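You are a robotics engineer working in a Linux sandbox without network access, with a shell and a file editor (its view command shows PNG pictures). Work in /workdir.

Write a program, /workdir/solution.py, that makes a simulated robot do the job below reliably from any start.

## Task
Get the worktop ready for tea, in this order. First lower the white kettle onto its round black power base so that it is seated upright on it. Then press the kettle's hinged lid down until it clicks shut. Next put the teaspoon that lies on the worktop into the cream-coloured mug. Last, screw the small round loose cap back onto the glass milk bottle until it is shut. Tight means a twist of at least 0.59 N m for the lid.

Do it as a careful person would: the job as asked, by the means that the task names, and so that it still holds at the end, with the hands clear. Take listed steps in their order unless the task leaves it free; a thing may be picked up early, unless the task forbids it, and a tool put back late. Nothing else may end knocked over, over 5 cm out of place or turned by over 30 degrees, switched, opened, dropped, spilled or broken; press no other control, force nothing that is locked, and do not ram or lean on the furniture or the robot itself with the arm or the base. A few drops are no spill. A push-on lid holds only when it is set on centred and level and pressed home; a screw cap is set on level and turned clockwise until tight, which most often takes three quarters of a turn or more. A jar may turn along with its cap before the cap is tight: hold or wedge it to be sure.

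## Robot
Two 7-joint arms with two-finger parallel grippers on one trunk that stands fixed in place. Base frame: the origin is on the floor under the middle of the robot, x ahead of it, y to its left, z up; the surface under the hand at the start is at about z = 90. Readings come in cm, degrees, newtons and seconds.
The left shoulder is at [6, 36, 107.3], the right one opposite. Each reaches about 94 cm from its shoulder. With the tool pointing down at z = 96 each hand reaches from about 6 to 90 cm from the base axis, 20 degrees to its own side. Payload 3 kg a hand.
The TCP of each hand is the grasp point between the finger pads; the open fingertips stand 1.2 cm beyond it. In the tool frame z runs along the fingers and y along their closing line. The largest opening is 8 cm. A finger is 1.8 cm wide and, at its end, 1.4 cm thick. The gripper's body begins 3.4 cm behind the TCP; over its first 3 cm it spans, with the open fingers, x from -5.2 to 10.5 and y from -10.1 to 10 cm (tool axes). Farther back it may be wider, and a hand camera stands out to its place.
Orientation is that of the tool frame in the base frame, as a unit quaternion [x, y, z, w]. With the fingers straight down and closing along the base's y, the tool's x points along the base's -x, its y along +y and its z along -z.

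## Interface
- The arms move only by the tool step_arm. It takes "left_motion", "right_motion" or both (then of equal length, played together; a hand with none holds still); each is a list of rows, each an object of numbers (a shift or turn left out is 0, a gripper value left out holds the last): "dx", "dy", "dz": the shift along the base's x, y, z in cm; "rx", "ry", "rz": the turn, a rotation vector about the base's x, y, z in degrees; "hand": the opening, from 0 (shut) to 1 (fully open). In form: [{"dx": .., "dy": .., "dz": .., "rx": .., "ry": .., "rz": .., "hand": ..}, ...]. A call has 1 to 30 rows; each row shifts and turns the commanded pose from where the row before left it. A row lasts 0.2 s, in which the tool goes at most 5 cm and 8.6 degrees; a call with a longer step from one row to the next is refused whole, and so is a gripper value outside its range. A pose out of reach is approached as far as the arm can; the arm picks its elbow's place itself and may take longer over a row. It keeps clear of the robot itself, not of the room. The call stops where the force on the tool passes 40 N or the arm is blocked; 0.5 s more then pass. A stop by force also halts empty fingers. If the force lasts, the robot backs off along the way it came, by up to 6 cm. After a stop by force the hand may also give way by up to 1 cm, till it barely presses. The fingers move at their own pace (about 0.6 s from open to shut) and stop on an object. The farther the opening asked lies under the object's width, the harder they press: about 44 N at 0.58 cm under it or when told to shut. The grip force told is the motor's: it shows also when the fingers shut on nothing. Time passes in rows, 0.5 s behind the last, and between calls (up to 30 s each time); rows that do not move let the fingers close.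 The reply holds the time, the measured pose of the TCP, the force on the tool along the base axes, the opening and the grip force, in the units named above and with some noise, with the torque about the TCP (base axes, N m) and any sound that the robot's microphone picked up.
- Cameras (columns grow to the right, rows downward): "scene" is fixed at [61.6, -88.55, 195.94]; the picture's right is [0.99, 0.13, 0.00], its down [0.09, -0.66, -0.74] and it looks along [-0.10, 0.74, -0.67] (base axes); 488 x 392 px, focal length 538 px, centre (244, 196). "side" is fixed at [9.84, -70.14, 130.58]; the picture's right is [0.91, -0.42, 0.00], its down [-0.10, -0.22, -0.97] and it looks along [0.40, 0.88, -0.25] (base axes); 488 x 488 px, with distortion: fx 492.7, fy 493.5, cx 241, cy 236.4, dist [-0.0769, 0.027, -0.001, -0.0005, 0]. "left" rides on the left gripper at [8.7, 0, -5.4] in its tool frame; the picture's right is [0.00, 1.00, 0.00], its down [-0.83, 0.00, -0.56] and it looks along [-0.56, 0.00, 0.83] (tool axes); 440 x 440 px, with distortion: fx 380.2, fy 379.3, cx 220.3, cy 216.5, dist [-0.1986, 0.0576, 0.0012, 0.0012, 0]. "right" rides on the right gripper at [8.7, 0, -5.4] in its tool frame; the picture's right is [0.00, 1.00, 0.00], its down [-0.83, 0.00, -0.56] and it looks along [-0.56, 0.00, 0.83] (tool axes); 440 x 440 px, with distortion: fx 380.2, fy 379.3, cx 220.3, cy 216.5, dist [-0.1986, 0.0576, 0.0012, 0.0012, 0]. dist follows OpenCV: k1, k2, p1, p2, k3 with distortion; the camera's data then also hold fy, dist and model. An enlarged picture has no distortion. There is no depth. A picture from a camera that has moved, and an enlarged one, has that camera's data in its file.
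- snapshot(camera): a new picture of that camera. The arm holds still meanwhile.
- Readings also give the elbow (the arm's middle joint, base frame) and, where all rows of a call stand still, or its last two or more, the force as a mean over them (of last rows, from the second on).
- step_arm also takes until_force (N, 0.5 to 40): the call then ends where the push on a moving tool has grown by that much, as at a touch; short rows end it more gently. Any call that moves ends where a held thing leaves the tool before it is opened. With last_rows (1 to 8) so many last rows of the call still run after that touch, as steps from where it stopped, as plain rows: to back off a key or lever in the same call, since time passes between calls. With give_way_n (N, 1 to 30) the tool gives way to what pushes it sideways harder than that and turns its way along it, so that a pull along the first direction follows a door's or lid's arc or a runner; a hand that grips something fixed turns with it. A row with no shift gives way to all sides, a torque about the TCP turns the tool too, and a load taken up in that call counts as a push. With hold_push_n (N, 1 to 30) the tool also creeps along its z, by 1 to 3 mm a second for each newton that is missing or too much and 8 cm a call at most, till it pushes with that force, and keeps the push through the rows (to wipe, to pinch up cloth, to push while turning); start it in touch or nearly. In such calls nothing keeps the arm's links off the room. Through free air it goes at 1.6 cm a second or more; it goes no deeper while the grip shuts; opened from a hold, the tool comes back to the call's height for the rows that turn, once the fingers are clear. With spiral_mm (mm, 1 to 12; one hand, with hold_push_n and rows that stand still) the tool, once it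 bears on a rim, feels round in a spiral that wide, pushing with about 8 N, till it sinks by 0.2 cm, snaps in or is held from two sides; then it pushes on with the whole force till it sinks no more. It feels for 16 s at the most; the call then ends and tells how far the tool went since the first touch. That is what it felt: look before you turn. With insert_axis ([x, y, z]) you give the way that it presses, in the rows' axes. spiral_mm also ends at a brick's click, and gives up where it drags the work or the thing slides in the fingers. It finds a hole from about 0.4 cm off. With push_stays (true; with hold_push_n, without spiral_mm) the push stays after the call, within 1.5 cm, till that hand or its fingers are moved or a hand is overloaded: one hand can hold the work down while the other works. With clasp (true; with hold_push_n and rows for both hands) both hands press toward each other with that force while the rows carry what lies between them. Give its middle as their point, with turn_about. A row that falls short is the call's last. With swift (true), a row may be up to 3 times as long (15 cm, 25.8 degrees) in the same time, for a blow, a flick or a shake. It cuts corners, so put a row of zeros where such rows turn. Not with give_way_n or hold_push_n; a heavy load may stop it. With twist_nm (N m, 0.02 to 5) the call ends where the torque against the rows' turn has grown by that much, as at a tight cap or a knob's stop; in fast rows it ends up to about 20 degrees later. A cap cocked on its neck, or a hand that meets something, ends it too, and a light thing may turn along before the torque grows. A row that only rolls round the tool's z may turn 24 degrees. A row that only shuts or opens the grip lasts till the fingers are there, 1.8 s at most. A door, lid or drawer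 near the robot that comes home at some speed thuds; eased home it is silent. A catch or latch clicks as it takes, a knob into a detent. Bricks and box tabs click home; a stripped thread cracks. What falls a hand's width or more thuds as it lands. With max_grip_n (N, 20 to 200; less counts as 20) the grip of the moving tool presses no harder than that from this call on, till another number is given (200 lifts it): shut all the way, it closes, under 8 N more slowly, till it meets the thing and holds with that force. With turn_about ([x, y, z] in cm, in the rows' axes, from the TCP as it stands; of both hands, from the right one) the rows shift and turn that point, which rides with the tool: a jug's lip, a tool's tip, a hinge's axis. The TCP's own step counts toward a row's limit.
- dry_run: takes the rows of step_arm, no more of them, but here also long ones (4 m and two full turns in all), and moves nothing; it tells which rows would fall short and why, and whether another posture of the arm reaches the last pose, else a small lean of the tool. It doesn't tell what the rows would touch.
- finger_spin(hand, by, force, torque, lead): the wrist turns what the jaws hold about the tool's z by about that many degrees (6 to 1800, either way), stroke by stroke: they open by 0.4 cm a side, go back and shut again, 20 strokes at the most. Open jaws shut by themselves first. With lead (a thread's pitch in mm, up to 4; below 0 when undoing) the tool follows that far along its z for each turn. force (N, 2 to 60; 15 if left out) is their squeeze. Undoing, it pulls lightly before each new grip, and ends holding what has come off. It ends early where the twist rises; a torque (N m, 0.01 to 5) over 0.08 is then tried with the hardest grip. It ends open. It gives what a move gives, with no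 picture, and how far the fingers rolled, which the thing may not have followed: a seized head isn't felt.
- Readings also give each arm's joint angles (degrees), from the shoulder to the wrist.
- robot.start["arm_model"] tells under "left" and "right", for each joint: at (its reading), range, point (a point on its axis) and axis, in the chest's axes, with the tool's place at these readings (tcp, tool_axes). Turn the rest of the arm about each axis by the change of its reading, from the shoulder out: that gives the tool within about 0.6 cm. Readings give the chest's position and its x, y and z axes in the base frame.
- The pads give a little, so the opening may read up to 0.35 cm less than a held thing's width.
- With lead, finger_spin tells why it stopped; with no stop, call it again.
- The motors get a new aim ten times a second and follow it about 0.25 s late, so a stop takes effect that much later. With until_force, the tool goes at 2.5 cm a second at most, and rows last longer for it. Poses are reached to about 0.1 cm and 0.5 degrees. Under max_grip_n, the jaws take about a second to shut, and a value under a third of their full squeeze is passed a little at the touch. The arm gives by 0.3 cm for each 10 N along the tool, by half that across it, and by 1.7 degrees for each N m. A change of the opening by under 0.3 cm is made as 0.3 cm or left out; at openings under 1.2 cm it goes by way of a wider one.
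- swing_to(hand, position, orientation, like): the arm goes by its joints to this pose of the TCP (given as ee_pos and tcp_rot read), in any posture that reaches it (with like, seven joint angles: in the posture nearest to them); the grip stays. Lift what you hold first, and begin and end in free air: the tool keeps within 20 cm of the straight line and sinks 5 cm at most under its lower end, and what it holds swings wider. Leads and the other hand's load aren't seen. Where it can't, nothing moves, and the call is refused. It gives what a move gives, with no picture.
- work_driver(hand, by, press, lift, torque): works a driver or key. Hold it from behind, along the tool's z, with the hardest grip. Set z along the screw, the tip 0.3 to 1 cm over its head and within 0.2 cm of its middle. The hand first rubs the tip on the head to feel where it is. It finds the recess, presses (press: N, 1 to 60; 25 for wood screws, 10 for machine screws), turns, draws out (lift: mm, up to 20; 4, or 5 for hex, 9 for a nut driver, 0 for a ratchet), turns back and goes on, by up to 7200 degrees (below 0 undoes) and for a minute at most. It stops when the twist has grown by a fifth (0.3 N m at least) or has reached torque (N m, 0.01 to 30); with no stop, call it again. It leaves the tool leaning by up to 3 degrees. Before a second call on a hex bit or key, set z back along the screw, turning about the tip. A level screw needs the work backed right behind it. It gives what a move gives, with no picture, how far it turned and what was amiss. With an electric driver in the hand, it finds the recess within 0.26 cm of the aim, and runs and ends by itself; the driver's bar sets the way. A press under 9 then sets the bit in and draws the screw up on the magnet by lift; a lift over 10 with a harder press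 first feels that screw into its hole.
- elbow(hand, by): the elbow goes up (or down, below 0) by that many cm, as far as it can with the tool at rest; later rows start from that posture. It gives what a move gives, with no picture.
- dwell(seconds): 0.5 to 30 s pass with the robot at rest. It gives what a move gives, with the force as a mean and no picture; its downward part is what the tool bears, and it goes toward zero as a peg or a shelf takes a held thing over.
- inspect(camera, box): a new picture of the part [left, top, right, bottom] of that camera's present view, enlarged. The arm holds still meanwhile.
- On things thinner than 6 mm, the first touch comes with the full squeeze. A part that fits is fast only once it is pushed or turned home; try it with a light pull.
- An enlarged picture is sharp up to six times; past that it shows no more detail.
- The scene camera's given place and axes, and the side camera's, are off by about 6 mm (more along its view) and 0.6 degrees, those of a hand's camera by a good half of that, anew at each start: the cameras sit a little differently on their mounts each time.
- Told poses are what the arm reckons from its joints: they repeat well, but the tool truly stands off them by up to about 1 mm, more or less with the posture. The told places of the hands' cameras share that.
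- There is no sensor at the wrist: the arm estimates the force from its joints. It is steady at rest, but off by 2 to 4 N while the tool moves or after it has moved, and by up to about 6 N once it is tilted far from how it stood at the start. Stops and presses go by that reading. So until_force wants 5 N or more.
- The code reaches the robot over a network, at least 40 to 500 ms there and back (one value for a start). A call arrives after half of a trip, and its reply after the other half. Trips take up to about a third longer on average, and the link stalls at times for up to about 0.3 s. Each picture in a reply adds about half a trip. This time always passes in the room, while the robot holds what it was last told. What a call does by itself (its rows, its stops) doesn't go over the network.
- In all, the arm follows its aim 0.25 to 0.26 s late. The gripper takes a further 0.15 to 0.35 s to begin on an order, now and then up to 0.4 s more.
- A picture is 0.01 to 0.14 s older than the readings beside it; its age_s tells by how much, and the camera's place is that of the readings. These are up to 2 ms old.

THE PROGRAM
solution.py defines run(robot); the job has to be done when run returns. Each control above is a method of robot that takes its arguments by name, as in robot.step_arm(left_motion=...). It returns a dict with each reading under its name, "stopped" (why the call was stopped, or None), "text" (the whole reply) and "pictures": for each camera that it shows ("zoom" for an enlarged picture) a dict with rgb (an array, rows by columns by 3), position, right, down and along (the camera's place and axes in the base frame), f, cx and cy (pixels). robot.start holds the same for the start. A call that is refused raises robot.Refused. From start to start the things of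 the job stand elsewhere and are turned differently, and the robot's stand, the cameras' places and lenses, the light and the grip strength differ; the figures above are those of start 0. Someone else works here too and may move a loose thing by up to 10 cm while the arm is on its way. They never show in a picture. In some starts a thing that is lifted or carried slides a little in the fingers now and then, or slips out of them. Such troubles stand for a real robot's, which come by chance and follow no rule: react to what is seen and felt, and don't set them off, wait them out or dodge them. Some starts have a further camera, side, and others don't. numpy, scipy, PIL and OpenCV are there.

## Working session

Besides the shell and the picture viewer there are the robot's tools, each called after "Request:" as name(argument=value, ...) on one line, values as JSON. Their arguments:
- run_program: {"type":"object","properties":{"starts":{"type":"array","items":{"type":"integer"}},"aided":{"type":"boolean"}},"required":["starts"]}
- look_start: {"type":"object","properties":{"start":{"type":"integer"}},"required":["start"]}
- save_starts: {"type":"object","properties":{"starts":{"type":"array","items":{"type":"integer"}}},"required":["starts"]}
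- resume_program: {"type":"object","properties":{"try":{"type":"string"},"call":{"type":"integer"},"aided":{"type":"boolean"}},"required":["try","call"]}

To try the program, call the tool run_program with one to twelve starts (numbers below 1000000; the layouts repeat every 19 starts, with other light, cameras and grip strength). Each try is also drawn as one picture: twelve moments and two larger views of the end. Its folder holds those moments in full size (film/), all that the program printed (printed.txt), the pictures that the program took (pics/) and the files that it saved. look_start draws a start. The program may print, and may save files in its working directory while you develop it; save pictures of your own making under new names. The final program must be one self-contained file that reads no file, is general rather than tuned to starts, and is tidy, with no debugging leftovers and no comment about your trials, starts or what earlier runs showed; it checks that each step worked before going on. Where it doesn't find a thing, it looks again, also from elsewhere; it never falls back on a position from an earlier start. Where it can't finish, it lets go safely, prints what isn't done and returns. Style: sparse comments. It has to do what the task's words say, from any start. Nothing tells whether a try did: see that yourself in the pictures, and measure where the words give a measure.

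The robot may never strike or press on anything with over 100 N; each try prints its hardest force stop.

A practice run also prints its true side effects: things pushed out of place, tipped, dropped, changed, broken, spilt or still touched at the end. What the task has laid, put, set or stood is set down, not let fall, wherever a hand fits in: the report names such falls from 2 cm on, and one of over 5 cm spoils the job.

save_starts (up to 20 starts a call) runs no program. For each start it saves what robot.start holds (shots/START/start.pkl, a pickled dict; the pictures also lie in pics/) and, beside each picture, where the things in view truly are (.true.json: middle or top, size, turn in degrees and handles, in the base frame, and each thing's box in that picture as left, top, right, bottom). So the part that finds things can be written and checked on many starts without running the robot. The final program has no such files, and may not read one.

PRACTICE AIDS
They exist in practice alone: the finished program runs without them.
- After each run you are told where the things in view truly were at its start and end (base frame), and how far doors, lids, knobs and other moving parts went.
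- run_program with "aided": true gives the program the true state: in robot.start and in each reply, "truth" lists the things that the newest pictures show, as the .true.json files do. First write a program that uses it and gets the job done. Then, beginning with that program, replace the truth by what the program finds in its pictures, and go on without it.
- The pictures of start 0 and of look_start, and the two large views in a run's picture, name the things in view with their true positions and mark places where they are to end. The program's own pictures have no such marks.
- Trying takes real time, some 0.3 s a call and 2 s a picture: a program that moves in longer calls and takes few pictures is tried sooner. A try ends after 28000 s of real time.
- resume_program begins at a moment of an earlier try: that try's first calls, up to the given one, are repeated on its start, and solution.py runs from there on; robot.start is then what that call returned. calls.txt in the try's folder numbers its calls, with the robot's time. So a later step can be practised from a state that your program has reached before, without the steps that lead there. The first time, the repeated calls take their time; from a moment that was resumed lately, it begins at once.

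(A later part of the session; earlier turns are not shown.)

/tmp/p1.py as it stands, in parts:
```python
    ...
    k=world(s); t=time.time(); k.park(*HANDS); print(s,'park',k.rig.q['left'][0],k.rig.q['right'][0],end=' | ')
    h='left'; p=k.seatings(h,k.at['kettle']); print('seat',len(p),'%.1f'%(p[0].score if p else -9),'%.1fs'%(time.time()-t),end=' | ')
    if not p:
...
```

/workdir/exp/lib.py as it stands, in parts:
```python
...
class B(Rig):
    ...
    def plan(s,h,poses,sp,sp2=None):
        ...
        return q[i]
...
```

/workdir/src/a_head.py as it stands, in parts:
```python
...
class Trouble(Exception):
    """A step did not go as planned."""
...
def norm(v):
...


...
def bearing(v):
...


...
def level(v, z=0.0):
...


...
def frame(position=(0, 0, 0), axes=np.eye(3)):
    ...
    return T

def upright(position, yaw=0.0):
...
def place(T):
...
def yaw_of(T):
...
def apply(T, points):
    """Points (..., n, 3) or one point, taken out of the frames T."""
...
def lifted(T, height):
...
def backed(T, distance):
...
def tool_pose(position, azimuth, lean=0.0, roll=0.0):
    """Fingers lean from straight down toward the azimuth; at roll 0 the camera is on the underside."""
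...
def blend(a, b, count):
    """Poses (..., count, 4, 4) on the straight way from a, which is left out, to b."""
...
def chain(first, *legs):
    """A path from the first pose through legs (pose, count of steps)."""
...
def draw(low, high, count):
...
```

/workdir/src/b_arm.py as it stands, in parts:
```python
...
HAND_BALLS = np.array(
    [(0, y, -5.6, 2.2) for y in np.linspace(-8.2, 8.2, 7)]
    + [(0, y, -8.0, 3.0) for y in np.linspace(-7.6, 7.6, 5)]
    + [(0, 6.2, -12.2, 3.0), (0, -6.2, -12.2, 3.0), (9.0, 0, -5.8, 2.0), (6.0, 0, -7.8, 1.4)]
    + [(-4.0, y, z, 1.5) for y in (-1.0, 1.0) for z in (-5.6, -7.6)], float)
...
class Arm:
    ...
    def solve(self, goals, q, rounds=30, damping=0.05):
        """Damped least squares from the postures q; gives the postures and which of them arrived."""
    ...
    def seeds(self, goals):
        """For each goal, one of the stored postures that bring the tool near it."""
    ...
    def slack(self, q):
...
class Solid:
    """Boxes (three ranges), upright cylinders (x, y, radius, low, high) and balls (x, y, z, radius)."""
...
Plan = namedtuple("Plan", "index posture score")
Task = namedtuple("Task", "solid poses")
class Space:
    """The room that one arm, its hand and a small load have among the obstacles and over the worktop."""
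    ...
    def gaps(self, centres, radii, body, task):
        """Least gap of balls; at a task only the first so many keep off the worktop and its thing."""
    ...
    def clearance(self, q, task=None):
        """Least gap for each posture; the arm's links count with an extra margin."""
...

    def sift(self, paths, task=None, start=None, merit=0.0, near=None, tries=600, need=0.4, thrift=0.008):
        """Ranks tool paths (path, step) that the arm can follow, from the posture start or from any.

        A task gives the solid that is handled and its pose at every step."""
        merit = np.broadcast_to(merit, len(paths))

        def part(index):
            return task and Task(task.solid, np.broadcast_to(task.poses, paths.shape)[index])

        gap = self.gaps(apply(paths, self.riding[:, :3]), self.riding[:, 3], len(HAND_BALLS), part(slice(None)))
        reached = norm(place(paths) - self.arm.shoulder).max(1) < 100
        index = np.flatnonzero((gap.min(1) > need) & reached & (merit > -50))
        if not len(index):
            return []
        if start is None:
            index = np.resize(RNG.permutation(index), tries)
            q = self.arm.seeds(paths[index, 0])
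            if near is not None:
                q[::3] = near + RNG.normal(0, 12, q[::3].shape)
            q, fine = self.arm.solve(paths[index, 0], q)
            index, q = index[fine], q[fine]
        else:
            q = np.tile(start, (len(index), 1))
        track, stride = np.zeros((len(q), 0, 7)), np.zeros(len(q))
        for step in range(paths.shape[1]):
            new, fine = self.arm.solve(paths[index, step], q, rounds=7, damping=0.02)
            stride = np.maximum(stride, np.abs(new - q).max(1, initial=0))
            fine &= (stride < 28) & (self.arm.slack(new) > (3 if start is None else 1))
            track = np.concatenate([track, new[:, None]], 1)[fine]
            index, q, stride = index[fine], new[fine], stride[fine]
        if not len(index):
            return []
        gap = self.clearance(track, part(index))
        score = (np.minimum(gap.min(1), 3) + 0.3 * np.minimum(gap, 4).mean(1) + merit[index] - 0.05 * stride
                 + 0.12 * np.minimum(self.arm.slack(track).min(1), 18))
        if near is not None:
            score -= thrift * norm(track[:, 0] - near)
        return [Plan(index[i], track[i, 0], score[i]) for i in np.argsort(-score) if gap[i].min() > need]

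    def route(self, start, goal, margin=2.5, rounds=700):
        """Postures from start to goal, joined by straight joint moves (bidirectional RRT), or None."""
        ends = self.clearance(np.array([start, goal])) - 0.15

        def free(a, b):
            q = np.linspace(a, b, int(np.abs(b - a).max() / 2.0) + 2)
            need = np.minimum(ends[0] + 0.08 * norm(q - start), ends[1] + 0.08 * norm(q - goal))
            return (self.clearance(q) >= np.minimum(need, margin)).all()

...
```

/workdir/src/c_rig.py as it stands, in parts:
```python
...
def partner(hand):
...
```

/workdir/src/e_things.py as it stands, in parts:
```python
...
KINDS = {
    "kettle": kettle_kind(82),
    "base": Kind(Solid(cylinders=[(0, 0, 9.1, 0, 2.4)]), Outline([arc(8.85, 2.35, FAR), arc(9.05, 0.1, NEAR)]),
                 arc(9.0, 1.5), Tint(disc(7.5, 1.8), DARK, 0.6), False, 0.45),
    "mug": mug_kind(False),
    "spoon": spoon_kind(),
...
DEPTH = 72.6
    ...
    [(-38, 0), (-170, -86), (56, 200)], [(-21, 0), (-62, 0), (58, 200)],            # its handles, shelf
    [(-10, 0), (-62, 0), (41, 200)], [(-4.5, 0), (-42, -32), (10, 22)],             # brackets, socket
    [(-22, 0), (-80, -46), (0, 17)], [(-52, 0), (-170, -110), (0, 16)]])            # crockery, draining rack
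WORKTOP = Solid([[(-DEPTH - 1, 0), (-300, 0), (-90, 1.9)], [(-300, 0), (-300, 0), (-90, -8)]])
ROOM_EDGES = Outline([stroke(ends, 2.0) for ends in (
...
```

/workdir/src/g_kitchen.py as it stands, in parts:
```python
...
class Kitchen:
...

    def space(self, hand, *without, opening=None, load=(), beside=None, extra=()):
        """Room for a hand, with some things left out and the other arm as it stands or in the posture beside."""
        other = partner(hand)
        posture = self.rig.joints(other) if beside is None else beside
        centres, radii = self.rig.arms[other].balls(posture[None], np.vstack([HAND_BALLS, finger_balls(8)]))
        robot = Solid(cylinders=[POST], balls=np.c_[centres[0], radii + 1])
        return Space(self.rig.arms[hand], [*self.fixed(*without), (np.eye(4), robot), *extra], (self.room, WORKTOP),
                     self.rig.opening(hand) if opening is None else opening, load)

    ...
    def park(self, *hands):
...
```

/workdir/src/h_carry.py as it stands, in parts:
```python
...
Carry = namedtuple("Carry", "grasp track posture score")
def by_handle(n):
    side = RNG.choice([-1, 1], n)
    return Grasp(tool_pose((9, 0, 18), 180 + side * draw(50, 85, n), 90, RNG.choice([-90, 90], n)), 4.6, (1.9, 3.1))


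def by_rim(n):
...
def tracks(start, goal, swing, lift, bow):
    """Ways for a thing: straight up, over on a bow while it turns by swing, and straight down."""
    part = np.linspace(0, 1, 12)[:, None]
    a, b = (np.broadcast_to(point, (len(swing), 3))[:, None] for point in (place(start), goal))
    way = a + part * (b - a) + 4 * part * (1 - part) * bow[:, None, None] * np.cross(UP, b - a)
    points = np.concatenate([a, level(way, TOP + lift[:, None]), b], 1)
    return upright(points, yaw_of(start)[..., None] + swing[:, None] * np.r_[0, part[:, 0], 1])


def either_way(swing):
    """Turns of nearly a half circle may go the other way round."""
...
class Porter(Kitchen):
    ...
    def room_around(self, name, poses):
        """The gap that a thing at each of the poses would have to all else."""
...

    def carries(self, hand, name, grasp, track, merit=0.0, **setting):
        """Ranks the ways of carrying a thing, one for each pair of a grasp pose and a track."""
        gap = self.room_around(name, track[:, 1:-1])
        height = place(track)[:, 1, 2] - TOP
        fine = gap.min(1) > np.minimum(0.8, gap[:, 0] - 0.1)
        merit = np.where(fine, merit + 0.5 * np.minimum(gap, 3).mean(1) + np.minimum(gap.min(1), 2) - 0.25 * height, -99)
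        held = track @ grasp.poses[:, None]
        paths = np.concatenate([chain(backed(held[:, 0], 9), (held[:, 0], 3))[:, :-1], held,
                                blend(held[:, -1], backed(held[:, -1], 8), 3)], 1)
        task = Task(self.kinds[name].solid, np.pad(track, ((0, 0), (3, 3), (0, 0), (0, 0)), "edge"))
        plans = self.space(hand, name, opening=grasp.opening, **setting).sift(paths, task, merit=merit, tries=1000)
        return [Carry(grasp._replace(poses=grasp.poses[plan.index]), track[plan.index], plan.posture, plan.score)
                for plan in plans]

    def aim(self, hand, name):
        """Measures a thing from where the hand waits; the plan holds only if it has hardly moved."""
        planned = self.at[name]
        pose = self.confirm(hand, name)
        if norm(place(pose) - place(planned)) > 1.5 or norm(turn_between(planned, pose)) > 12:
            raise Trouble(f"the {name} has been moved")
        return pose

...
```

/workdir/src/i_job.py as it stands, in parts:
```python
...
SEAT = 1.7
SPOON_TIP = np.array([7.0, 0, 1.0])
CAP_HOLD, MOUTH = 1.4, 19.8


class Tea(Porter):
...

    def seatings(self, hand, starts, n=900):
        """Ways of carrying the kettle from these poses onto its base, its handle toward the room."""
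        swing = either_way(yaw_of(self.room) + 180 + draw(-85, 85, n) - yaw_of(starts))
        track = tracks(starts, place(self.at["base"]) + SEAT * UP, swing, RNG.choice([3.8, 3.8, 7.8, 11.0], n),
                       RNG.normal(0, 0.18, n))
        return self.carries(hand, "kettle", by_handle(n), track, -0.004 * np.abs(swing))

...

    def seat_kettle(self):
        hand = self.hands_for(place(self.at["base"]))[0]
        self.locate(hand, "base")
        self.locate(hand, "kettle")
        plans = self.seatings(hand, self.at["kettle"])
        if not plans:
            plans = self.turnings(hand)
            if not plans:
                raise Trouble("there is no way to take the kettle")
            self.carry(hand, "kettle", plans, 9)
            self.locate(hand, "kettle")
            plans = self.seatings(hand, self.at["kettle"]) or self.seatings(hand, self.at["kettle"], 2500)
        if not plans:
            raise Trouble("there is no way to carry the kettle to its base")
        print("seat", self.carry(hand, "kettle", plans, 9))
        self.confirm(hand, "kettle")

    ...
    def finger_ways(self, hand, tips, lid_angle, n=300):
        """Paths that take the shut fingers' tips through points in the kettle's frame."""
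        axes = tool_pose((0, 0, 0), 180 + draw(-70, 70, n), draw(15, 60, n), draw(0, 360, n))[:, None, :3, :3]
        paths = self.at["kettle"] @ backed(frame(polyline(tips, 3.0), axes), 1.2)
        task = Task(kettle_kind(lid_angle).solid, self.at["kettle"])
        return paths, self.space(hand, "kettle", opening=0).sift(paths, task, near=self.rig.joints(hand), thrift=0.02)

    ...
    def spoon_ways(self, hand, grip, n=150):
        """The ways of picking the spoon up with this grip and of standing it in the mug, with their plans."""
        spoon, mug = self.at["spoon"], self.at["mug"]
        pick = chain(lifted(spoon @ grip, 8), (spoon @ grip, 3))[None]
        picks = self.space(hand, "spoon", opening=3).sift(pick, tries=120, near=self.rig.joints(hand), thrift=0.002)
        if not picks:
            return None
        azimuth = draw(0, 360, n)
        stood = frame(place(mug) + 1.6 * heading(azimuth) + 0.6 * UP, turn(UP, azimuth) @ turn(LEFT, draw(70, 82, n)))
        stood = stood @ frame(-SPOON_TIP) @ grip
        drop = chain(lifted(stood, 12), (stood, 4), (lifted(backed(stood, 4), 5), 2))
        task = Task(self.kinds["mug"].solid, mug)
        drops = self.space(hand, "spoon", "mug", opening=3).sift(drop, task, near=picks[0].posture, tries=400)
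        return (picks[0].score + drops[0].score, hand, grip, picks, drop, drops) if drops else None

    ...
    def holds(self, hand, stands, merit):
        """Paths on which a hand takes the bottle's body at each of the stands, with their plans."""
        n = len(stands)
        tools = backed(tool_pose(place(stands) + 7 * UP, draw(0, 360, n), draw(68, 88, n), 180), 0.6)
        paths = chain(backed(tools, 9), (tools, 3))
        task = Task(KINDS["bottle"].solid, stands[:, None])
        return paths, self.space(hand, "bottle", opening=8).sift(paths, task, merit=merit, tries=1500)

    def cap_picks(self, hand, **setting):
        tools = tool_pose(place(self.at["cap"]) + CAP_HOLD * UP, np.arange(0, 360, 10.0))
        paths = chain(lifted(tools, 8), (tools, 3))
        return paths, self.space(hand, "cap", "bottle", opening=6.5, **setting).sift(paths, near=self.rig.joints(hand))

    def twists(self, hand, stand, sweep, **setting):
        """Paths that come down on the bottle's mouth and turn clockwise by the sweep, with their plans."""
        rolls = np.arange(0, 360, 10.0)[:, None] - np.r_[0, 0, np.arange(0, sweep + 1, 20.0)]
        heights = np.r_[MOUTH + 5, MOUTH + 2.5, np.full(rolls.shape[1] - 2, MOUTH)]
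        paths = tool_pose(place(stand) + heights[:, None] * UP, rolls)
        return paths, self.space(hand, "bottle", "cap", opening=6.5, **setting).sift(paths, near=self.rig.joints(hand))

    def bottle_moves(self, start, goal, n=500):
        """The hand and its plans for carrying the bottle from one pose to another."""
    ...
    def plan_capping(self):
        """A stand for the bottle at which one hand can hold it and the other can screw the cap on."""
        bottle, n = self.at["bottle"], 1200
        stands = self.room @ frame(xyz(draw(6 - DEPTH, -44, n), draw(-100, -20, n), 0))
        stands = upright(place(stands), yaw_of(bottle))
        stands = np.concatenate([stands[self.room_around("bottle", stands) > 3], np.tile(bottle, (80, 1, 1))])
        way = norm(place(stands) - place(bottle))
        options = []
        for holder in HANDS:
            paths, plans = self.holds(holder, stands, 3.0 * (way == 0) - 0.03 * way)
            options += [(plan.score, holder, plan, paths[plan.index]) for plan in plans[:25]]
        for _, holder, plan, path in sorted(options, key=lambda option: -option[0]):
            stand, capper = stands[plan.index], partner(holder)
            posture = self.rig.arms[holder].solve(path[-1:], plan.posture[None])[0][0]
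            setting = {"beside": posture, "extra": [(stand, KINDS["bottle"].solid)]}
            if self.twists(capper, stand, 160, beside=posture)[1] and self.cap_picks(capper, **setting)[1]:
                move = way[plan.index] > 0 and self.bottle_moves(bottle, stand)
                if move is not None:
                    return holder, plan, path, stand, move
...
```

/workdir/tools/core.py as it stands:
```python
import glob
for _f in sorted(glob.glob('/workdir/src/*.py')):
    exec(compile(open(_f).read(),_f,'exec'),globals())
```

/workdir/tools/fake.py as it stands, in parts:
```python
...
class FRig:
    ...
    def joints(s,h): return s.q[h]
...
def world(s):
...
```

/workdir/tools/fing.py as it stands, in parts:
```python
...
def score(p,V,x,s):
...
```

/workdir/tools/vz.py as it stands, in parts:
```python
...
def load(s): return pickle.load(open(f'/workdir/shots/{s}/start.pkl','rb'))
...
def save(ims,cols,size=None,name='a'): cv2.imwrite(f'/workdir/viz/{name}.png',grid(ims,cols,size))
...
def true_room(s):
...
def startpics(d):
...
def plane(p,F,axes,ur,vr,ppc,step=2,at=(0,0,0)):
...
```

```bash
cd /workdir; python3 - <<'E'
s=open('/workdir/src/i_job.py').read()
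s=s.replace('''        picks = self.space(hand, "spoon", opening=3).sift(pick, tries=120, near=self.rig.joints(hand), thrift=0.002)
''','''        picks = self.space(hand, "spoon", opening=3).sift(pick, self.task("spoon"), tries=60)
''')
s=s.replace('''        task = Task(self.kinds["mug"].solid, mug)
        drops = self.space(hand, "spoon", "mug", opening=3).sift(drop, task, near''','''        drops = self.space(hand, "spoon", "mug", opening=3).sift(drop, self.task("mug"), near''')
s=s.replace('''opening=6.5, **setting).sift(paths, near=self.rig.joints(hand))

    def twists''','''opening=6.5, **setting).sift(paths, self.task("cap"))

    def twists''')
open('/workdir/src/i_job.py','w').write(s)
s=open('/workdir/src/g_kitchen.py').read()
s=s.replace('''    def space(self, hand, *without''','''    def task(self, name):
        return Task(self.kinds[name].solid, self.at[name])

    def space(self, hand, *without''')
open('/workdir/src/g_kitchen.py','w').write(s)
E
export OMP_NUM_THREADS=1 OPENBLAS_NUM_THREADS=1; (python3 /tmp/p1.py 0 1 2 3 4 5 6 7 8 9 > /tmp/o1 2>&1 &  python3 /tmp/p1.py 10 11 12 13 14 15 16 17 18 > /tmp/o2 2>&1; wait); cat /tmp/o1 /tmp/o2
```

```text
0 park 10.0 -40.0 | seat 0 -9.0 3.1s | turn 67 4.0 4.9 yaw [114. -30.] seat 22 5.3 13.4s | lift 3.8 yaw -96 route 6 | lid 119 148 | spoon right lean 12 5.9 4.7 dq 85 0.5s | CAP FAIL
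1 park 40.0 -40.0 | seat 0 -9.0 2.6s | turn 44 4.0 4.0 yaw [100. -53.] seat 42 5.5 13.7s | lift 3.8 yaw -96 route 5 | lid 0 33 | spoon right lean 12 6.0 4.9 dq 86 0.5s | CAP FAIL
2 park 10.0 -40.0 | seat 0 -9.0 2.8s | turn 0 
3 park 40.0 -40.0 | seat 0 -9.0 2.7s | turn 32 4.0 4.5 yaw [ 82. -95.] seat 21 5.3 12.9s | lift 7.8 yaw -107 route 5 | lid 143 100 | spoon left lean 12 5.8 4.7 dq 96 0.8s | CAP FAIL
4 park 10.0 -40.0 | seat 12 4.4 2.8s | lift 3.8 yaw -101 route 2 | lid 161 211 | spoon right lean 12 3.0 5.0 dq 68 0.4s | CAP FAIL
5 park 0.0 -40.0 | seat 0 -9.0 2.6s | turn 0 
6 park 10.0 -40.0 | seat 0 -9.0 2.9s | turn 451 4.0 5.6 yaw [ -27. -127.] seat 74 5.1 14.4s | lift 3.8 yaw 179 route 7 | lid 124 59 | spoon right lean 12 5.9 4.3 dq 112 0.5s | CAP FAIL
7 park 10.0 -40.0 | seat 34 5.8 3.1s | lift 3.8 yaw -171 route 4 | lid 54 0 | SPOON FAIL | CAP FAIL
8 park 40.0 -40.0 | seat 0 -9.0 2.9s | turn 26 4.0 4.7 yaw [117. -43.] seat 26 5.0 13.3s | lift 3.8 yaw -106 route 5 | lid 138 37 | spoon right lean 12 5.8 4.8 dq 75 0.5s | CAP FAIL
9 park 10.0 -40.0 | seat 153 5.6 3.4s | lift 3.8 yaw -171 route 3 | lid 98 0 | spoon left lean 12 3.9 4.6 dq 87 0.4s | CAP FAIL
10 park 4.3 -40.0 | seat 163 2.7 3.4s | lift 3.8 yaw 116 route 3 | lid 54 6 | spoon right lean 25 3.9 4.8 dq 89 0.5s | CAP FAIL
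11 park 10.0 -40.0 | seat 0 -9.0 2.6s | turn 103 4.0 4.8 yaw [112. -46.] seat 12 3.7 12.6s | lift 7.8 yaw -104 route 5 | lid 33 0 | spoon right lean 12 6.0 5.0 dq 58 0.5s | CAP FAIL
12 park 40.0 -40.0 | seat 0 -9.0 3.1s | turn 77 4.0 5.1 yaw [ 76. -52.] seat 58 5.8 14.0s | lift 3.8 yaw -101 route 5 | lid 40 28 | spoon right lean 25 4.3 5.5 dq 64 0.5s | CAP FAIL
13 park 5.2 -40.0 | seat 26 5.8 2.8s | lift 3.8 yaw -99 route 2 | lid 51 54 | spoon right lean 12 5.9 4.6 dq 98 0.5s | CAP FAIL
14 park 25.0 -40.0 | seat 0 -9.0 2.5s | turn 51 4.0 4.0 yaw [  70. -144.] seat 169 6.0 12.3s | lift 3.8 yaw 176 route 4 | lid 170 74 | SPOON FAIL | CAP FAIL
15 park 0.0 -40.0 | seat 6 4.5 2.9s | lift 3.8 yaw -103 route 3 | lid 309 238 | spoon left lean 25 3.5 5.1 dq 113 0.5s | CAP FAIL
16 park 3.6 -40.0 | seat 8 5.1 2.7s | lift 3.8 yaw -97 route 3 | lid 147 186 | spoon right lean 25 3.3 5.4 dq 60 0.8s | CAP FAIL
17 park 3.3 -40.0 | seat 38 5.0 2.8s | lift 3.8 yaw -106 route 3 | lid 243 202 | spoon right lean 12 5.8 4.7 dq 100 0.6s | CAP FAIL
18 park 40.0 -40.0 | seat 0 -9.0 3.0s | turn 0 
```

```bash
cd /workdir; cat > /tmp/p4.py <<'E'
import sys; sys.path.insert(0,'/workdir/tools')
from fake import *
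k=world(0); k.park(*HANDS); k.at['kettle']=upright(place(k.at['base']),-100); del k.at['spoon']
bottle=k.at['bottle']; n=1200
stands=k.room@frame(xyz(draw(6-DEPTH,-44,n),draw(-100,-20,n),0)); stands=stands[k.room_around('bottle',stands)>3]; print(len(stands))
for holder in HANDS:
    paths,plans=k.holds(holder,stands,0.); print(holder,len(plans))
    for p in plans[:6]:
        st=stands[p.index]; q=k.rig.arms[holder].solve(paths[p.index][-1:],p.posture[None])[0][0]; c=partner(holder)
        print('  ',place(inv(k.room)@st)[:2].round(),bearing(paths[p.index][0,:3,2]).round(),p.score.round(1),q.round(),len(k.twists(c,st,160,beside=q)[1]),len(k.cap_picks(c,beside=q,extra=[(st,KINDS['bottle'].solid)])[1]),k.bottle_moves(bottle,st) is not None)
print(len(k.cap_picks('right')[1]))
E
python3 /tmp/p4.py
```

```text
694
left 222
   [-65. -71.] -8.0 3.5 [  80.   19.  -16.  126. -110.   59.  -31.] 0 0 True
   [-65. -71.] -8.0 3.5 [  80.   19.  -16.  126. -110.   59.  -31.] 0 0 True
   [-65. -71.] -8.0 3.4 [  37.   21.   30.  127. -117.   71.  -36.] 0 0 True
   [-65. -71.] -8.0 3.4 [   9.   33.   60.  129. -126.   85.  -43.] 0 0 True
   [-65. -71.] -8.0 3.4 [   9.   33.   60.  129. -126.   85.  -43.] 0 0 True
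   [-65. -71.] -8.0 3.4 [  -6.   60.   77.  132. -145.  103.  -58.] 0 0 True
right 358
   [-59. -83.] -54.0 3.3 [ 64.   7. -26. 144. -81.  79. -30.] 0 0 True
   [-59. -83.] -54.0 3.3 [ 95.  12. -57. 144. -77.  73. -31.] 0 0 True
   [-66. -92.] 81.0 3.3 [ 14.   3. -44. 150.  67.  92.  26.] 0 181 True
   [-66. -92.] 81.0 3.3 [ 14.   3. -44. 150.  67.  92.  26.] 0 192 True
   [-66. -92.] 81.0 3.3 [-44.   2.  14. 150.  66.  90.  26.] 0 190 True
   [-59. -83.] -54.0 3.2 [-31.  20.  71. 143. -91.  98. -29.] 0 0 True
489
```

```bash
cd /workdir; python3 - <<'E'
s=open('/workdir/src/i_job.py').read()
s=s.replace('''        tools = backed(tool_pose(place(stands) + 7 * UP, draw(0, 360, n), draw(68, 88, n), 180), 0.6)
''','''        tools = backed(tool_pose(lifted(stands, draw(5, 7.5, n))[:, :3, 3], draw(0, 360, n), draw(82, 91, n), 180), 0.6)
''')
s=s.replace('''task = Task(KINDS["bottle"].solid, stands[:, None])''','''task = Task(CAPPING_ROOM, stands[:, None])''')
s=s.replace('''CAP_HOLD, MOUTH = 1.4, 19.8
''','''CAP_HOLD, MOUTH = 1.4, 19.8
CAPPING_ROOM = Solid(cylinders=[*KINDS["bottle"].solid.cylinders, (0, 0, 5, 18.8, 23), (0, 0, 12, 22.5, 34), (0, 0, 8, 34, 60)])
''')
s=s.replace('''self.space(hand, "bottle", "cap", opening=6.5''','''self.space(hand, "bottle", "cap", opening=5.6''')
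s=s.replace("draw(15, 60, n)","draw(15, 85, n)")
open('/workdir/src/i_job.py','w').write(s)
s=open('/workdir/src/g_kitchen.py').read()
s=s.replace("radii + 1]","radii + 0.5]")
open('/workdir/src/g_kitchen.py','w').write(s)
s=open('/workdir/src/e_things.py').read()
s=s.replace("(-90, 1.9)]","(-90, 0.5)]")
open('/workdir/src/e_things.py','w').write(s)
E
python3 /tmp/p4.py
cat > /tmp/p5.py <<'E'
import sys; sys.path.insert(0,'/workdir/tools')
from fake import *
for s in (2,5,18):
    k=world(s); k.park(*HANDS); hand='left'; kettle=k.at['kettle']
    stands = upright(place(kettle) + level(RNG.normal(0, 3.5, (4000, 3))), draw(0, 360, 4000))
    stands = stands[(k.room_around("kettle", stands) > 2.5) & (place(inv(k.room) @ stands)[:, 0] > 9 - DEPTH)]
    p=k.seatings(hand, np.resize(stands, (1500, 4, 4)), 1500); print(s,len(stands),len(p))
    for x in p[:8]: print('   ',place(inv(k.room)@x.track[0])[:2],yaw_of(inv(k.room)@x.track[[0,-1]]).round(),x.score.round(1),place(x.track[1])[2]-90)
    g=by_rim(300); T=kettle@g.poses; pl=k.space(hand,'kettle',opening=4).sift(chain(backed(T,9),(T,3)),k.task('kettle')); print('  rim',len(pl),[round(x.score,1) for x in pl[:3]], k.room_around('kettle',kettle))
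E
python3 /tmp/p5.py
```

```text
694
left 118
   [-67. -74.] -1.0 3.7 [  76.   27.   -5.  118. -102.   73.  -34.] 128 0 True
   [-67. -74.] -1.0 3.7 [  83.   27.  -13.  118. -100.   70.  -34.] 147 0 True
   [-67. -74.] -1.0 3.7 [-144.  -33. -141.  119. -115.   90.  -39.] 174 0 True
   [-67. -74.] -1.0 3.6 [   8.   63.   72.  122. -144.  115.  -56.] 130 0 True
   [-66. -77.] -26.0 3.5 [  28.   29.   39.  125. -143.   76.  -33.] 145 0 True
   [-66. -77.] -26.0 3.5 [  28.   29.   39.  125. -143.   76.  -33.] 161 0 True
right 222
   [-57. -96.] -73.0 3.4 [ 92.  32. -73. 142. -65.  60. -35.] 0 0 True
   [-57. -96.] -73.0 3.4 [ 92.  32. -72. 142. -65.  60. -35.] 0 0 True
   [-57. -96.] -73.0 3.4 [ 92.  32. -72. 142. -65.  60. -35.] 0 0 True
   [-63. -90.] 70.0 3.4 [ 35.   7. -62. 151.  84.  92.  25.] 0 185 True
   [-63. -90.] 70.0 3.4 [-103.   13.   76.  152.   75.   75.   27.] 0 177 True
   [-63. -90.] 70.0 3.4 [-101.   12.   75.  152.   75.   76.   27.] 0 175 True
481
2 558 0
  rim 84 [np.float64(2.9), np.float64(2.9), np.float64(2.8)] 3.1230623182951707
5 2319 0
  rim 517 [np.float64(3.8), np.float64(3.8), np.float64(3.8)] 0.21672539356959142
18 1670 0
  rim 366 [np.float64(3.8), np.float64(3.8), np.float64(3.8)] 4.089242209728617
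```

```bash
cd /workdir; cat > tools/dbg.py <<'E'
import sys; sys.path.insert(0,'/workdir/tools')
from fake import *
import core,inspect,textwrap
src=open('/workdir/src/b_arm.py').read()
a=src.index('    def sift'); b=src.index('    def route')
f=textwrap.dedent(src[a:b])
f=f.replace("    if not len(index):\n        return []\n    if start","    print('   sift: n',len(paths),'merit',(merit>-50).sum(),'hand ok by step',(gap>need).sum(0),'all',len(index))\n    if not len(index):\n        return []\n    if start")
f=f.replace("        track = np.concatenate","        print('%d(%d,%d)'%(fine.sum(),(stride>=28).sum(),(self.arm.slack(new)<=3).sum()),end=' ')\n        track = np.concatenate")
f=f.replace("    score = (","    print('\\n   arm ok by step',(gap>need).sum(0),(gap.min(1)>need).sum())\n    score = (")
exec(f,vars(core)); Space.sift=core.sift
E
sed -i 's/from fake import/from dbg import/' /tmp/p5.py; python3 /tmp/p5.py
```

```text
   sift: n 1500 merit 313 hand ok by step [1298 1318 1318 1063 1201 1197 1154 1083 1026  976  920  868  816  757  694  655  655  722  669  648] all 133
465(0,73) 442(3,21) 426(1,15) 422(0,4) 398(4,20) 359(32,10) 309(39,28) 264(41,14) 260(1,3) 256(2,2) 248(5,3) 241(1,6) 211(9,19) 152(11,42) 119(10,22) 96(1,23) 86(0,10) 85(0,1) 84(0,1) 84(0,0) 
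   arm ok by step [ 2 11 18 27 32 22 22 22 25 33 36 36 40 41 42 57 54 41 32 24] 0
2 558 0
   sift: n 300 merit 300 hand ok by step [278 178  90  90] all 90
552(0,40) 534(0,18) 522(0,12) 504(0,18) 
   arm ok by step [ 84  87  92 125] 84
  rim 84 [np.float64(2.9), np.float64(2.9), np.float64(2.8)] 3.1230623182951707
   sift: n 1500 merit 0 hand ok by step [1126 1171 1218 1003 1003 1030 1023 1023 1027 1025 1032 1039 1052 1038  995  889  834  972  923  891] all 0
5 2319 0
   sift: n 300 merit 300 hand ok by step [278 180  84  84] all 84
584(0,9) 584(0,0) 584(0,0) 570(0,14) 
   arm ok by step [530 526 521 517] 517
  rim 517 [np.float64(3.8), np.float64(3.8), np.float64(3.8)] 0.21672539356959142
   sift: n 1500 merit 71 hand ok by step [ 951 1028 1147  967 1081 1039 1004  962  922  882  847  823  776  735  690  642  642  796  710  677] all 22
336(0,41) 302(0,34) 293(0,9) 272(0,21) 265(0,7) 265(0,0) 262(3,3) 262(0,0) 261(1,0) 261(0,0) 261(0,0) 261(0,0) 237(0,7) 95(59,23) 77(16,3) 12(12,26) 4(0,8) 4(0,0) 4(0,0) 4(0,0) 
   arm ok by step [0 0 0 0 0 0 4 4 4 4 4 4 4 4 4 4 4 4 4 4] 0
18 1670 0
   sift: n 300 merit 300 hand ok by step [276 177  87  87] all 87
588(0,12) 577(0,11) 577(0,0) 577(0,0) 
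   arm ok by step [366 366 366 366] 366
  rim 366 [np.float64(3.8), np.float64(3.8), np.float64(3.8)] 4.089242209728617
```

```bash
cd /workdir; cat > /tmp/v.py <<'E'
import sys; sys.path.insert(0,'/workdir/tools')
from vz import *
ims=[]
for s,i in ((0,0),(2,0),(5,0),(15,0),(13,0),(9,2)):
    d=load(s); P=startpics(d); R=true_room(s)
    ims.append(plane(P[i],R,(1,2),(-56,-16),(-2,30),12,step=4,at=(-0.8,0,0)))
    print(place(inv(R)@P[i].pose))
save(ims,3)
E
python3 /tmp/v.py
```

```text
[-69.67 -16.71  53.17]
[-65.59 -18.78  55.72]
[-72.93  -9.68  46.87]
[-73.17  -9.22  56.75]
[-80.71 -22.    48.41]
[-117.43  -58.06   62.89]
```

View /workdir/viz/a.png

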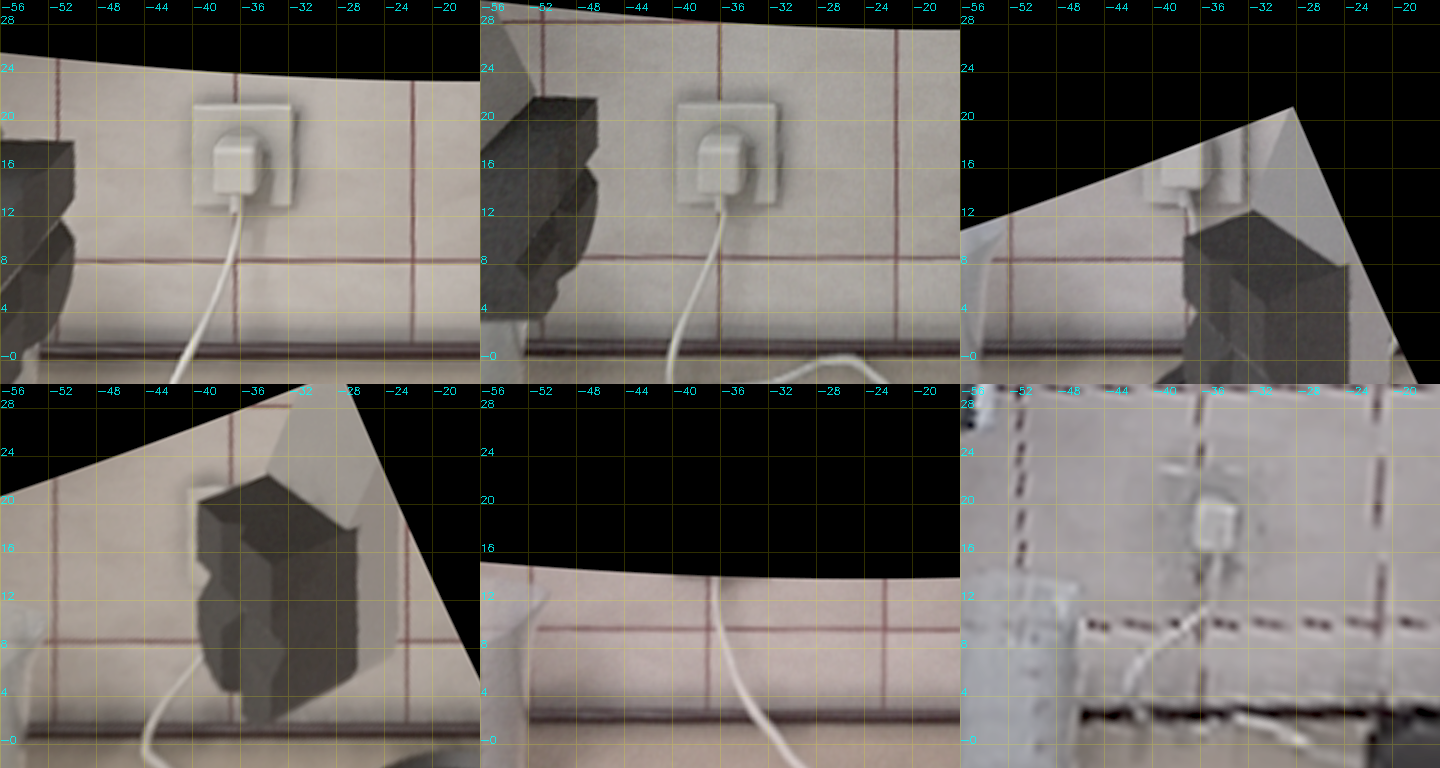

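```bash
cd /workdir; python3 - <<'E'
s=open('/workdir/src/e_things.py').read()
s=s.replace("[(-4.5, 0), (-42, -32), (10, 22)],             # brackets, socket","[(-3.5, 0), (-38.5, -34.5), (12, 21)],         # brackets, plug")
open('/workdir/src/e_things.py','w').write(s)

s=open('/workdir/src/b_arm.py').read()
a=s.index('    def sift'); b=s.index("        if start is None:\n            index = np.resize")
s=s[:a]+'''    def passable(self, paths, task, need=0.4):
        """The numbers of the paths along which the hand alone has room."""
        index = np.flatnonzero(norm(place(paths) - self.arm.shoulder).max(1) < 100)
        for step in RNG.permutation(paths.shape[1]):
            here = task and Task(task.solid, np.broadcast_to(task.poses, paths.shape)[index, step])
            centres = apply(paths[index, step], self.riding[:, :3])
            index = index[self.gaps(centres, self.riding[:, 3], len(HAND_BALLS), here) > need]
        return index

    def sift(self, paths, task=None, merit=0.0, near=None, tries=600, need=0.4, thrift=0.008):
        """Ranks the tool paths (path, step) that the arm can follow, each with a posture to start in.

        A task gives the solid that is handled and its pose at every step. Postures near a given one are liked."""
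        index = self.passable(paths, task, need)
        if not len(index):
            return []
        index = np.resize(RNG.permutation(index), tries)
        q = self.arm.seeds(paths[index, 0])
        if near is not None:
            q[::3] = near + RNG.normal(0, 12, q[::3].shape)
        q, fine = self.arm.solve(paths[index, 0], q)
        index, track, stride = index[fine], q[fine, None], np.zeros(fine.sum())
        for step in range(1, paths.shape[1]):
            q, fine = self.arm.solve(paths[index, step], track[:, -1], rounds=7, damping=0.02)
            stride = np.maximum(stride, np.abs(q - track[:, -1]).max(1, initial=0))
            fine &= stride < 28
            index, track, stride = index[fine], np.concatenate([track, q[:, None]], 1)[fine], stride[fine]
        if not len(index):
            return []
        gap = self.clearance(track, task and Task(task.solid, np.broadcast_to(task.poses, paths.shape)[index]))
        slack = self.arm.slack(track).min(1)
        score = (np.minimum(gap.min(1), 3) + 0.3 * np.minimum(gap, 4).mean(1) + 0.12 * np.minimum(slack, 18)
                 - 0.05 * stride + np.broadcast_to(merit, len(paths))[index])
        if near is not None:
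            score -= thrift * norm(track[:, 0] - near)
        return [Plan(index[i], track[i, 0], score[i]) for i in np.argsort(-score) if gap[i].min() > need and slack[i] > 4]

'''+s[s.index('    def route'):]
open('/workdir/src/b_arm.py','w').write(s)

s=open('/workdir/src/h_carry.py').read()
a=s.index('        gap = self.room_around(name, track[:, 1:-1])'); b=s.index('    def aim')
s=s[:a]+'''        held = track @ grasp.poses[:, None]
        paths = np.concatenate([chain(backed(held[:, 0], 9), (held[:, 0], 3))[:, :-1], held,
                                blend(held[:, -1], backed(held[:, -1], 8), 3)], 1)
        poses, solid = np.pad(track, ((0, 0), (3, 3), (0, 0), (0, 0)), "edge"), self.kinds[name].solid
        space = self.space(hand, name, opening=grasp.opening)
        index = space.passable(paths, Task(solid, poses))[:1000]
        gap = self.room_around(name, track[index, 1:-1])
        fine = gap.min(1) > np.minimum(0.8, gap[:, [0, -1]].min(1).clip(0.1) - 0.3)
        index, gap = index[fine], gap[fine]
        merit = (np.broadcast_to(merit, len(track))[index] + 0.5 * np.minimum(gap, 3).mean(1) + np.minimum(gap.min(1), 2)
                 - 0.25 * (place(track)[index, 1, 2] - TOP))
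        return [Carry(grasp._replace(poses=grasp.poses[index[k]]), track[index[k]], posture, score)
                for k, posture, score in space.sift(paths[index], Task(solid, poses[index]), merit, tries=1500)]

'''+s[b:]
s=s.replace("merit=0.0, **setting):\n        \"\"\"Ranks the ways","merit=0.0):\n        \"\"\"Ranks the ways")
s=s.replace('''    return upright(points, yaw_of(start)[..., None] + swing[:, None] * np.r_[0, part[:, 0], 1])''','''    part = np.r_[0, part[:, 0], 1]
    lead = RNG.normal(0, 15 + 0.15 * np.abs(swing))[:, None] * 4 * part * (1 - part)
    return upright(points, yaw_of(start)[..., None] + swing[:, None] * part + lead)''')
s=s.replace("draw(50, 85, n), 90","draw(48, 75, n), 90")
open('/workdir/src/h_carry.py','w').write(s)

s=open('/workdir/src/i_job.py').read()
a=s.index('    def seatings'); b=s.index('    def seat_kettle')
s=s[:a]+'''    def seatings(self, hand, stands, n=3000):
        """Ways of carrying the kettle onto its base; stands(yaws) gives where it starts for each final yaw."""
        seat, grasp = place(self.at["base"]) + SEAT * UP, by_handle(1500)
        ends = upright(seat, yaw_of(self.room) + 180 + draw(-110, 110, 1500))[:, None]
        tools = (ends @ grasp.poses[:, None])[:, 0]
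        plans = self.space(hand, "kettle", opening=grasp.opening).sift(
            chain(backed(tools, 8), (tools, 2)), Task(self.kinds["kettle"].solid, ends))
        if not plans:
            raise Trouble("the kettle's base is out of reach")
        index = RNG.choice([plan.index for plan in plans], n)
        yaws = yaw_of(ends[index, 0])
        starts = stands(yaws)
        swing = either_way(yaws - yaw_of(starts))
        track = tracks(starts, seat, swing, RNG.choice([3.8, 3.8, 7.8, 11.0], n), RNG.normal(0, 0.2, n))
        return self.carries(hand, "kettle", grasp._replace(poses=grasp.poses[index]), track, -0.004 * np.abs(swing))

    def turnings(self, hand, n=1500):
        """Ways of turning the kettle on the worktop so that it can then be carried by its handle."""
        kettle = self.at["kettle"]

        def stands(yaws):
            poses = upright(place(kettle) + level(RNG.normal(0, 7, (4, len(yaws), 3))), yaws + RNG.normal(0, 50, len(yaws)))
            free = [(self.room_around("kettle", row) > 2.5) & self.on_worktop(row, 9) for row in poses]
            return poses[np.argmax(free, 0), np.arange(len(yaws))]

        onward = [plan for plan in self.seatings(hand, stands)
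                  if self.room_around("kettle", plan.track[0]) > 2.5 and self.on_worktop(plan.track[0], 9)][:30]
        if not onward:
            return []
        goals = np.resize([plan.track[0] for plan in onward], (n, 4, 4))
        swing = either_way(yaw_of(goals) - yaw_of(kettle))
        track = tracks(kettle, place(goals), swing, RNG.choice([2.2, 3.2], n), RNG.normal(0, 0.3, n))
        merit = np.resize([plan.score for plan in onward], n) - 0.008 * np.abs(swing)
        return (self.carries(hand, "kettle", by_handle(n), track, merit)
                or self.carries(hand, "kettle", by_rim(n), track, merit))

'''+s[b:]
s=s.replace('''self.seatings(hand, self.at["kettle"]) or self.seatings(hand, self.at["kettle"], 2500)''','''self.seatings(hand, lambda _: self.at["kettle"])''')
s=s.replace('''self.seatings(hand, self.at["kettle"])''','''self.seatings(hand, lambda _: self.at["kettle"])''')
s=s.replace('''        stands = np.concatenate([stands[self.room_around("bottle", stands) > 3], np.tile(bottle, (80, 1, 1))])
''','''        stands = np.concatenate([stands[self.room_around("bottle", stands) > 3], np.tile(bottle, (80, 1, 1))])
        stands = stands[norm(place(stands) - place(self.at["cap"])) > 13]
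''')
s=s.replace('''            options += [(plan.score, holder, plan, paths[plan.index]) for plan in plans[:25]]
''','''            best = {plan.index: plan for plan in plans[::-1]}
            options += [(plan.score, holder, plan, paths[plan.index]) for plan in best.values()]
''')
s=s.replace("key=lambda option: -option[0]):","key=lambda option: -option[0])[:60]:")
open('/workdir/src/i_job.py','w').write(s)
s=open('/workdir/src/g_kitchen.py').read()
s=s.replace('''    def task(self, name):''','''    def on_worktop(self, poses, margin):
        return place(inv(self.room) @ poses)[..., 0] > margin - DEPTH

    def task(self, name):''')
open('/workdir/src/g_kitchen.py','w').write(s)
E
sed -i "s/k.seatings(h,k.at\['kettle'\])/k.seatings(h,lambda _:k.at['kettle'])/g" /tmp/p1.py
export OMP_NUM_THREADS=1 OPENBLAS_NUM_THREADS=1; (python3 /tmp/p1.py 0 1 2 3 4 5 6 7 8 9 > /tmp/o1 2>&1 &  python3 /tmp/p1.py 10 11 12 13 14 15 16 17 18 > /tmp/o2 2>&1; wait); cat /tmp/o1 /tmp/o2
```

```text
0 park 10.0 -40.0 | seat 0 -9.0 4.3s | turn 71 4.0 10.6 yaw [114. -13.] seat 189 5.9 25.9s | lift 7.8 yaw -87 route 4 | lid 81 174 | spoon right lean 25 6.1 5.3 dq 60 1.0s | cap left 2.4 [-59. -40.] ('left', 232, np.float64(5.8)) 3.9s
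1 park 40.0 -40.0 | seat 0 -9.0 5.0s | turn 34 4.0 9.7 yaw [100. -44.] seat 190 6.0 26.1s | lift 3.8 yaw -88 route 5 | lid 48 17 | spoon right lean 12 6.2 5.3 dq 69 0.8s | cap left 2.5 [-58. -52.] ('left', 409, np.float64(4.4)) 3.2s
2 park 10.0 -40.0 | seat 0 -9.0 5.3s | turn 180 4.0 9.4 yaw [  3. -31.] seat 200 5.5 24.8s | lift 3.8 yaw -87 route 4 | lid 295 212 | spoon left lean 2 4.3 4.2 dq 63 0.8s | cap left 2.5 [-52. -57.] ('left', 438, np.float64(7.0)) 3.9s
3 park 40.0 -40.0 | seat 0 -9.0 5.0s | turn 38 4.0 9.3 yaw [ 82. -83.] seat 215 6.1 24.4s | lift 7.8 yaw -82 route 4 | lid 84 44 | spoon left lean 12 5.7 5.0 dq 82 0.7s | cap left 2.1 [-66. -84.] ('right', 126, np.float64(5.7)) 4.1s
4 park 10.0 -40.0 | seat 66 5.4 4.4s | lift 7.8 yaw -95 route 4 | lid 185 200 | spoon right lean 12 3.0 4.3 dq 66 0.4s | cap right 2.6 [-65. -38.] ('left', 246, np.float64(5.1)) 4.3s
5 park 10.0 -40.0 | seat 0 -9.0 0.5s | turn 120 4.0 4.9 yaw [130. -93.] seat 261 4.8 14.1s | lift 3.8 yaw 158 route 5 | lid 271 279 | spoon left lean 25 6.1 5.1 dq 91 0.7s | cap right 2.1 [-65. -84.] ('left', 427, np.float64(6.4)) 3.1s
6 park 10.0 -40.0 | seat 0 -9.0 4.4s | turn 608 4.0 11.8 yaw [-27. -68.] seat 108 5.8 23.6s | lift 7.8 yaw -77 route 5 | lid 4 37 | spoon right lean 25 6.1 5.5 dq 55 0.7s | cap left 2.9 [-65. -63.] ('right', 428, np.float64(6.6)) 4.1s
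7 park 10.0 -40.0 | seat 198 5.7 5.9s | lift 3.8 yaw -169 route 3 | lid 94 0 | SPOON FAIL | cap left 5.5 [-40. -65.] False 1.3s
8 park 40.0 -40.0 | seat 0 -9.0 4.6s | turn 16 4.0 9.7 yaw [117. -35.] seat 120 5.5 21.2s | lift 3.8 yaw -93 route 5 | lid 161 68 | spoon right lean 12 6.1 5.3 dq 60 0.8s | cap left 2.6 [-53. -50.] ('left', 294, np.float64(7.0)) 3.2s
9 park 10.0 -40.0 | seat 321 5.7 5.6s | lift 3.8 yaw -174 route 2 | lid 181 0 | spoon left lean 25 4.1 5.1 dq 77 0.8s | cap left 2.9 [-65. -59.] ('left', 202, np.float64(6.3)) 2.3s
10 park 4.3 -40.0 | seat 171 5.9 7.1s | lift 7.8 yaw 172 route 2 | lid 182 0 | spoon right lean 25 5.4 5.0 dq 99 0.7s | cap left 2.9 [-67. -66.] ('right', 559, np.float64(7.0)) 5.4s
11 park 10.0 -40.0 | seat 0 -9.0 4.3s | turn 53 4.0 9.1 yaw [112. -10.] seat 158 5.2 20.2s | lift 3.8 yaw -94 route 4 | lid 33 10 | spoon right lean 25 6.1 5.5 dq 52 0.7s | cap left 2.5 [-62. -56.] ('right', 185, np.float64(6.6)) 3.0s
12 park 40.0 -40.0 | seat 0 -9.0 5.5s | turn 23 4.0 10.2 yaw [ 76. -37.] seat 306 5.8 27.0s | lift 7.8 yaw -98 route 6 | lid 63 34 | spoon right lean 12 4.3 5.0 dq 87 0.6s | cap left 2.6 [-53. -49.] ('left', 241, np.float64(3.9)) 3.0s
13 park 5.2 -40.0 | seat 44 5.6 5.4s | lift 3.8 yaw -85 route 6 | lid 42 54 | spoon right lean 25 6.1 5.3 dq 60 0.7s | cap right 2.6 [-66. -51.] ('left', 216, np.float64(6.1)) 2.8s
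14 park 25.0 -40.0 | seat 0 -9.0 0.6s | turn 325 4.0 11.4 yaw [70. -0.] seat 209 5.9 15.7s | lift 7.8 yaw -73 route 6 | lid 16 30 | SPOON FAIL | cap right 2.5 [-66. -61.] ('left', 138, np.float64(6.4)) 2.5s
15 park 0.0 -40.0 | seat 119 5.7 5.3s | lift 3.8 yaw -86 route 2 | lid 401 237 | spoon left lean 12 3.4 5.0 dq 117 0.7s | cap right 2.4 [-65. -85.] ('left', 544, np.float64(6.3)) 2.9s
16 park 3.6 -40.0 | seat 107 5.3 4.4s | lift 3.8 yaw -95 route 4 | lid 176 184 | spoon right lean 12 3.5 5.4 dq 52 0.9s | cap left 2.3 [-64. -88.] ('right', 84, np.float64(5.3)) 2.3s
17 park 3.3 -40.0 | seat 109 5.5 4.3s | lift 3.8 yaw -93 route 3 | lid 181 184 | spoon right lean 12 6.1 5.3 dq 70 0.7s | cap right 2.2 [-54. -38.] ('left', 273, np.float64(5.0)) 3.0s
18 park 40.0 -40.0 | seat 42 1.6 5.6s | lift 11.0 yaw -163 route 2 | lid 193 15 | spoon left lean 12 5.3 5.2 dq 54 0.7s | cap right 6.5 [-64. -54.] False 1.4s
```

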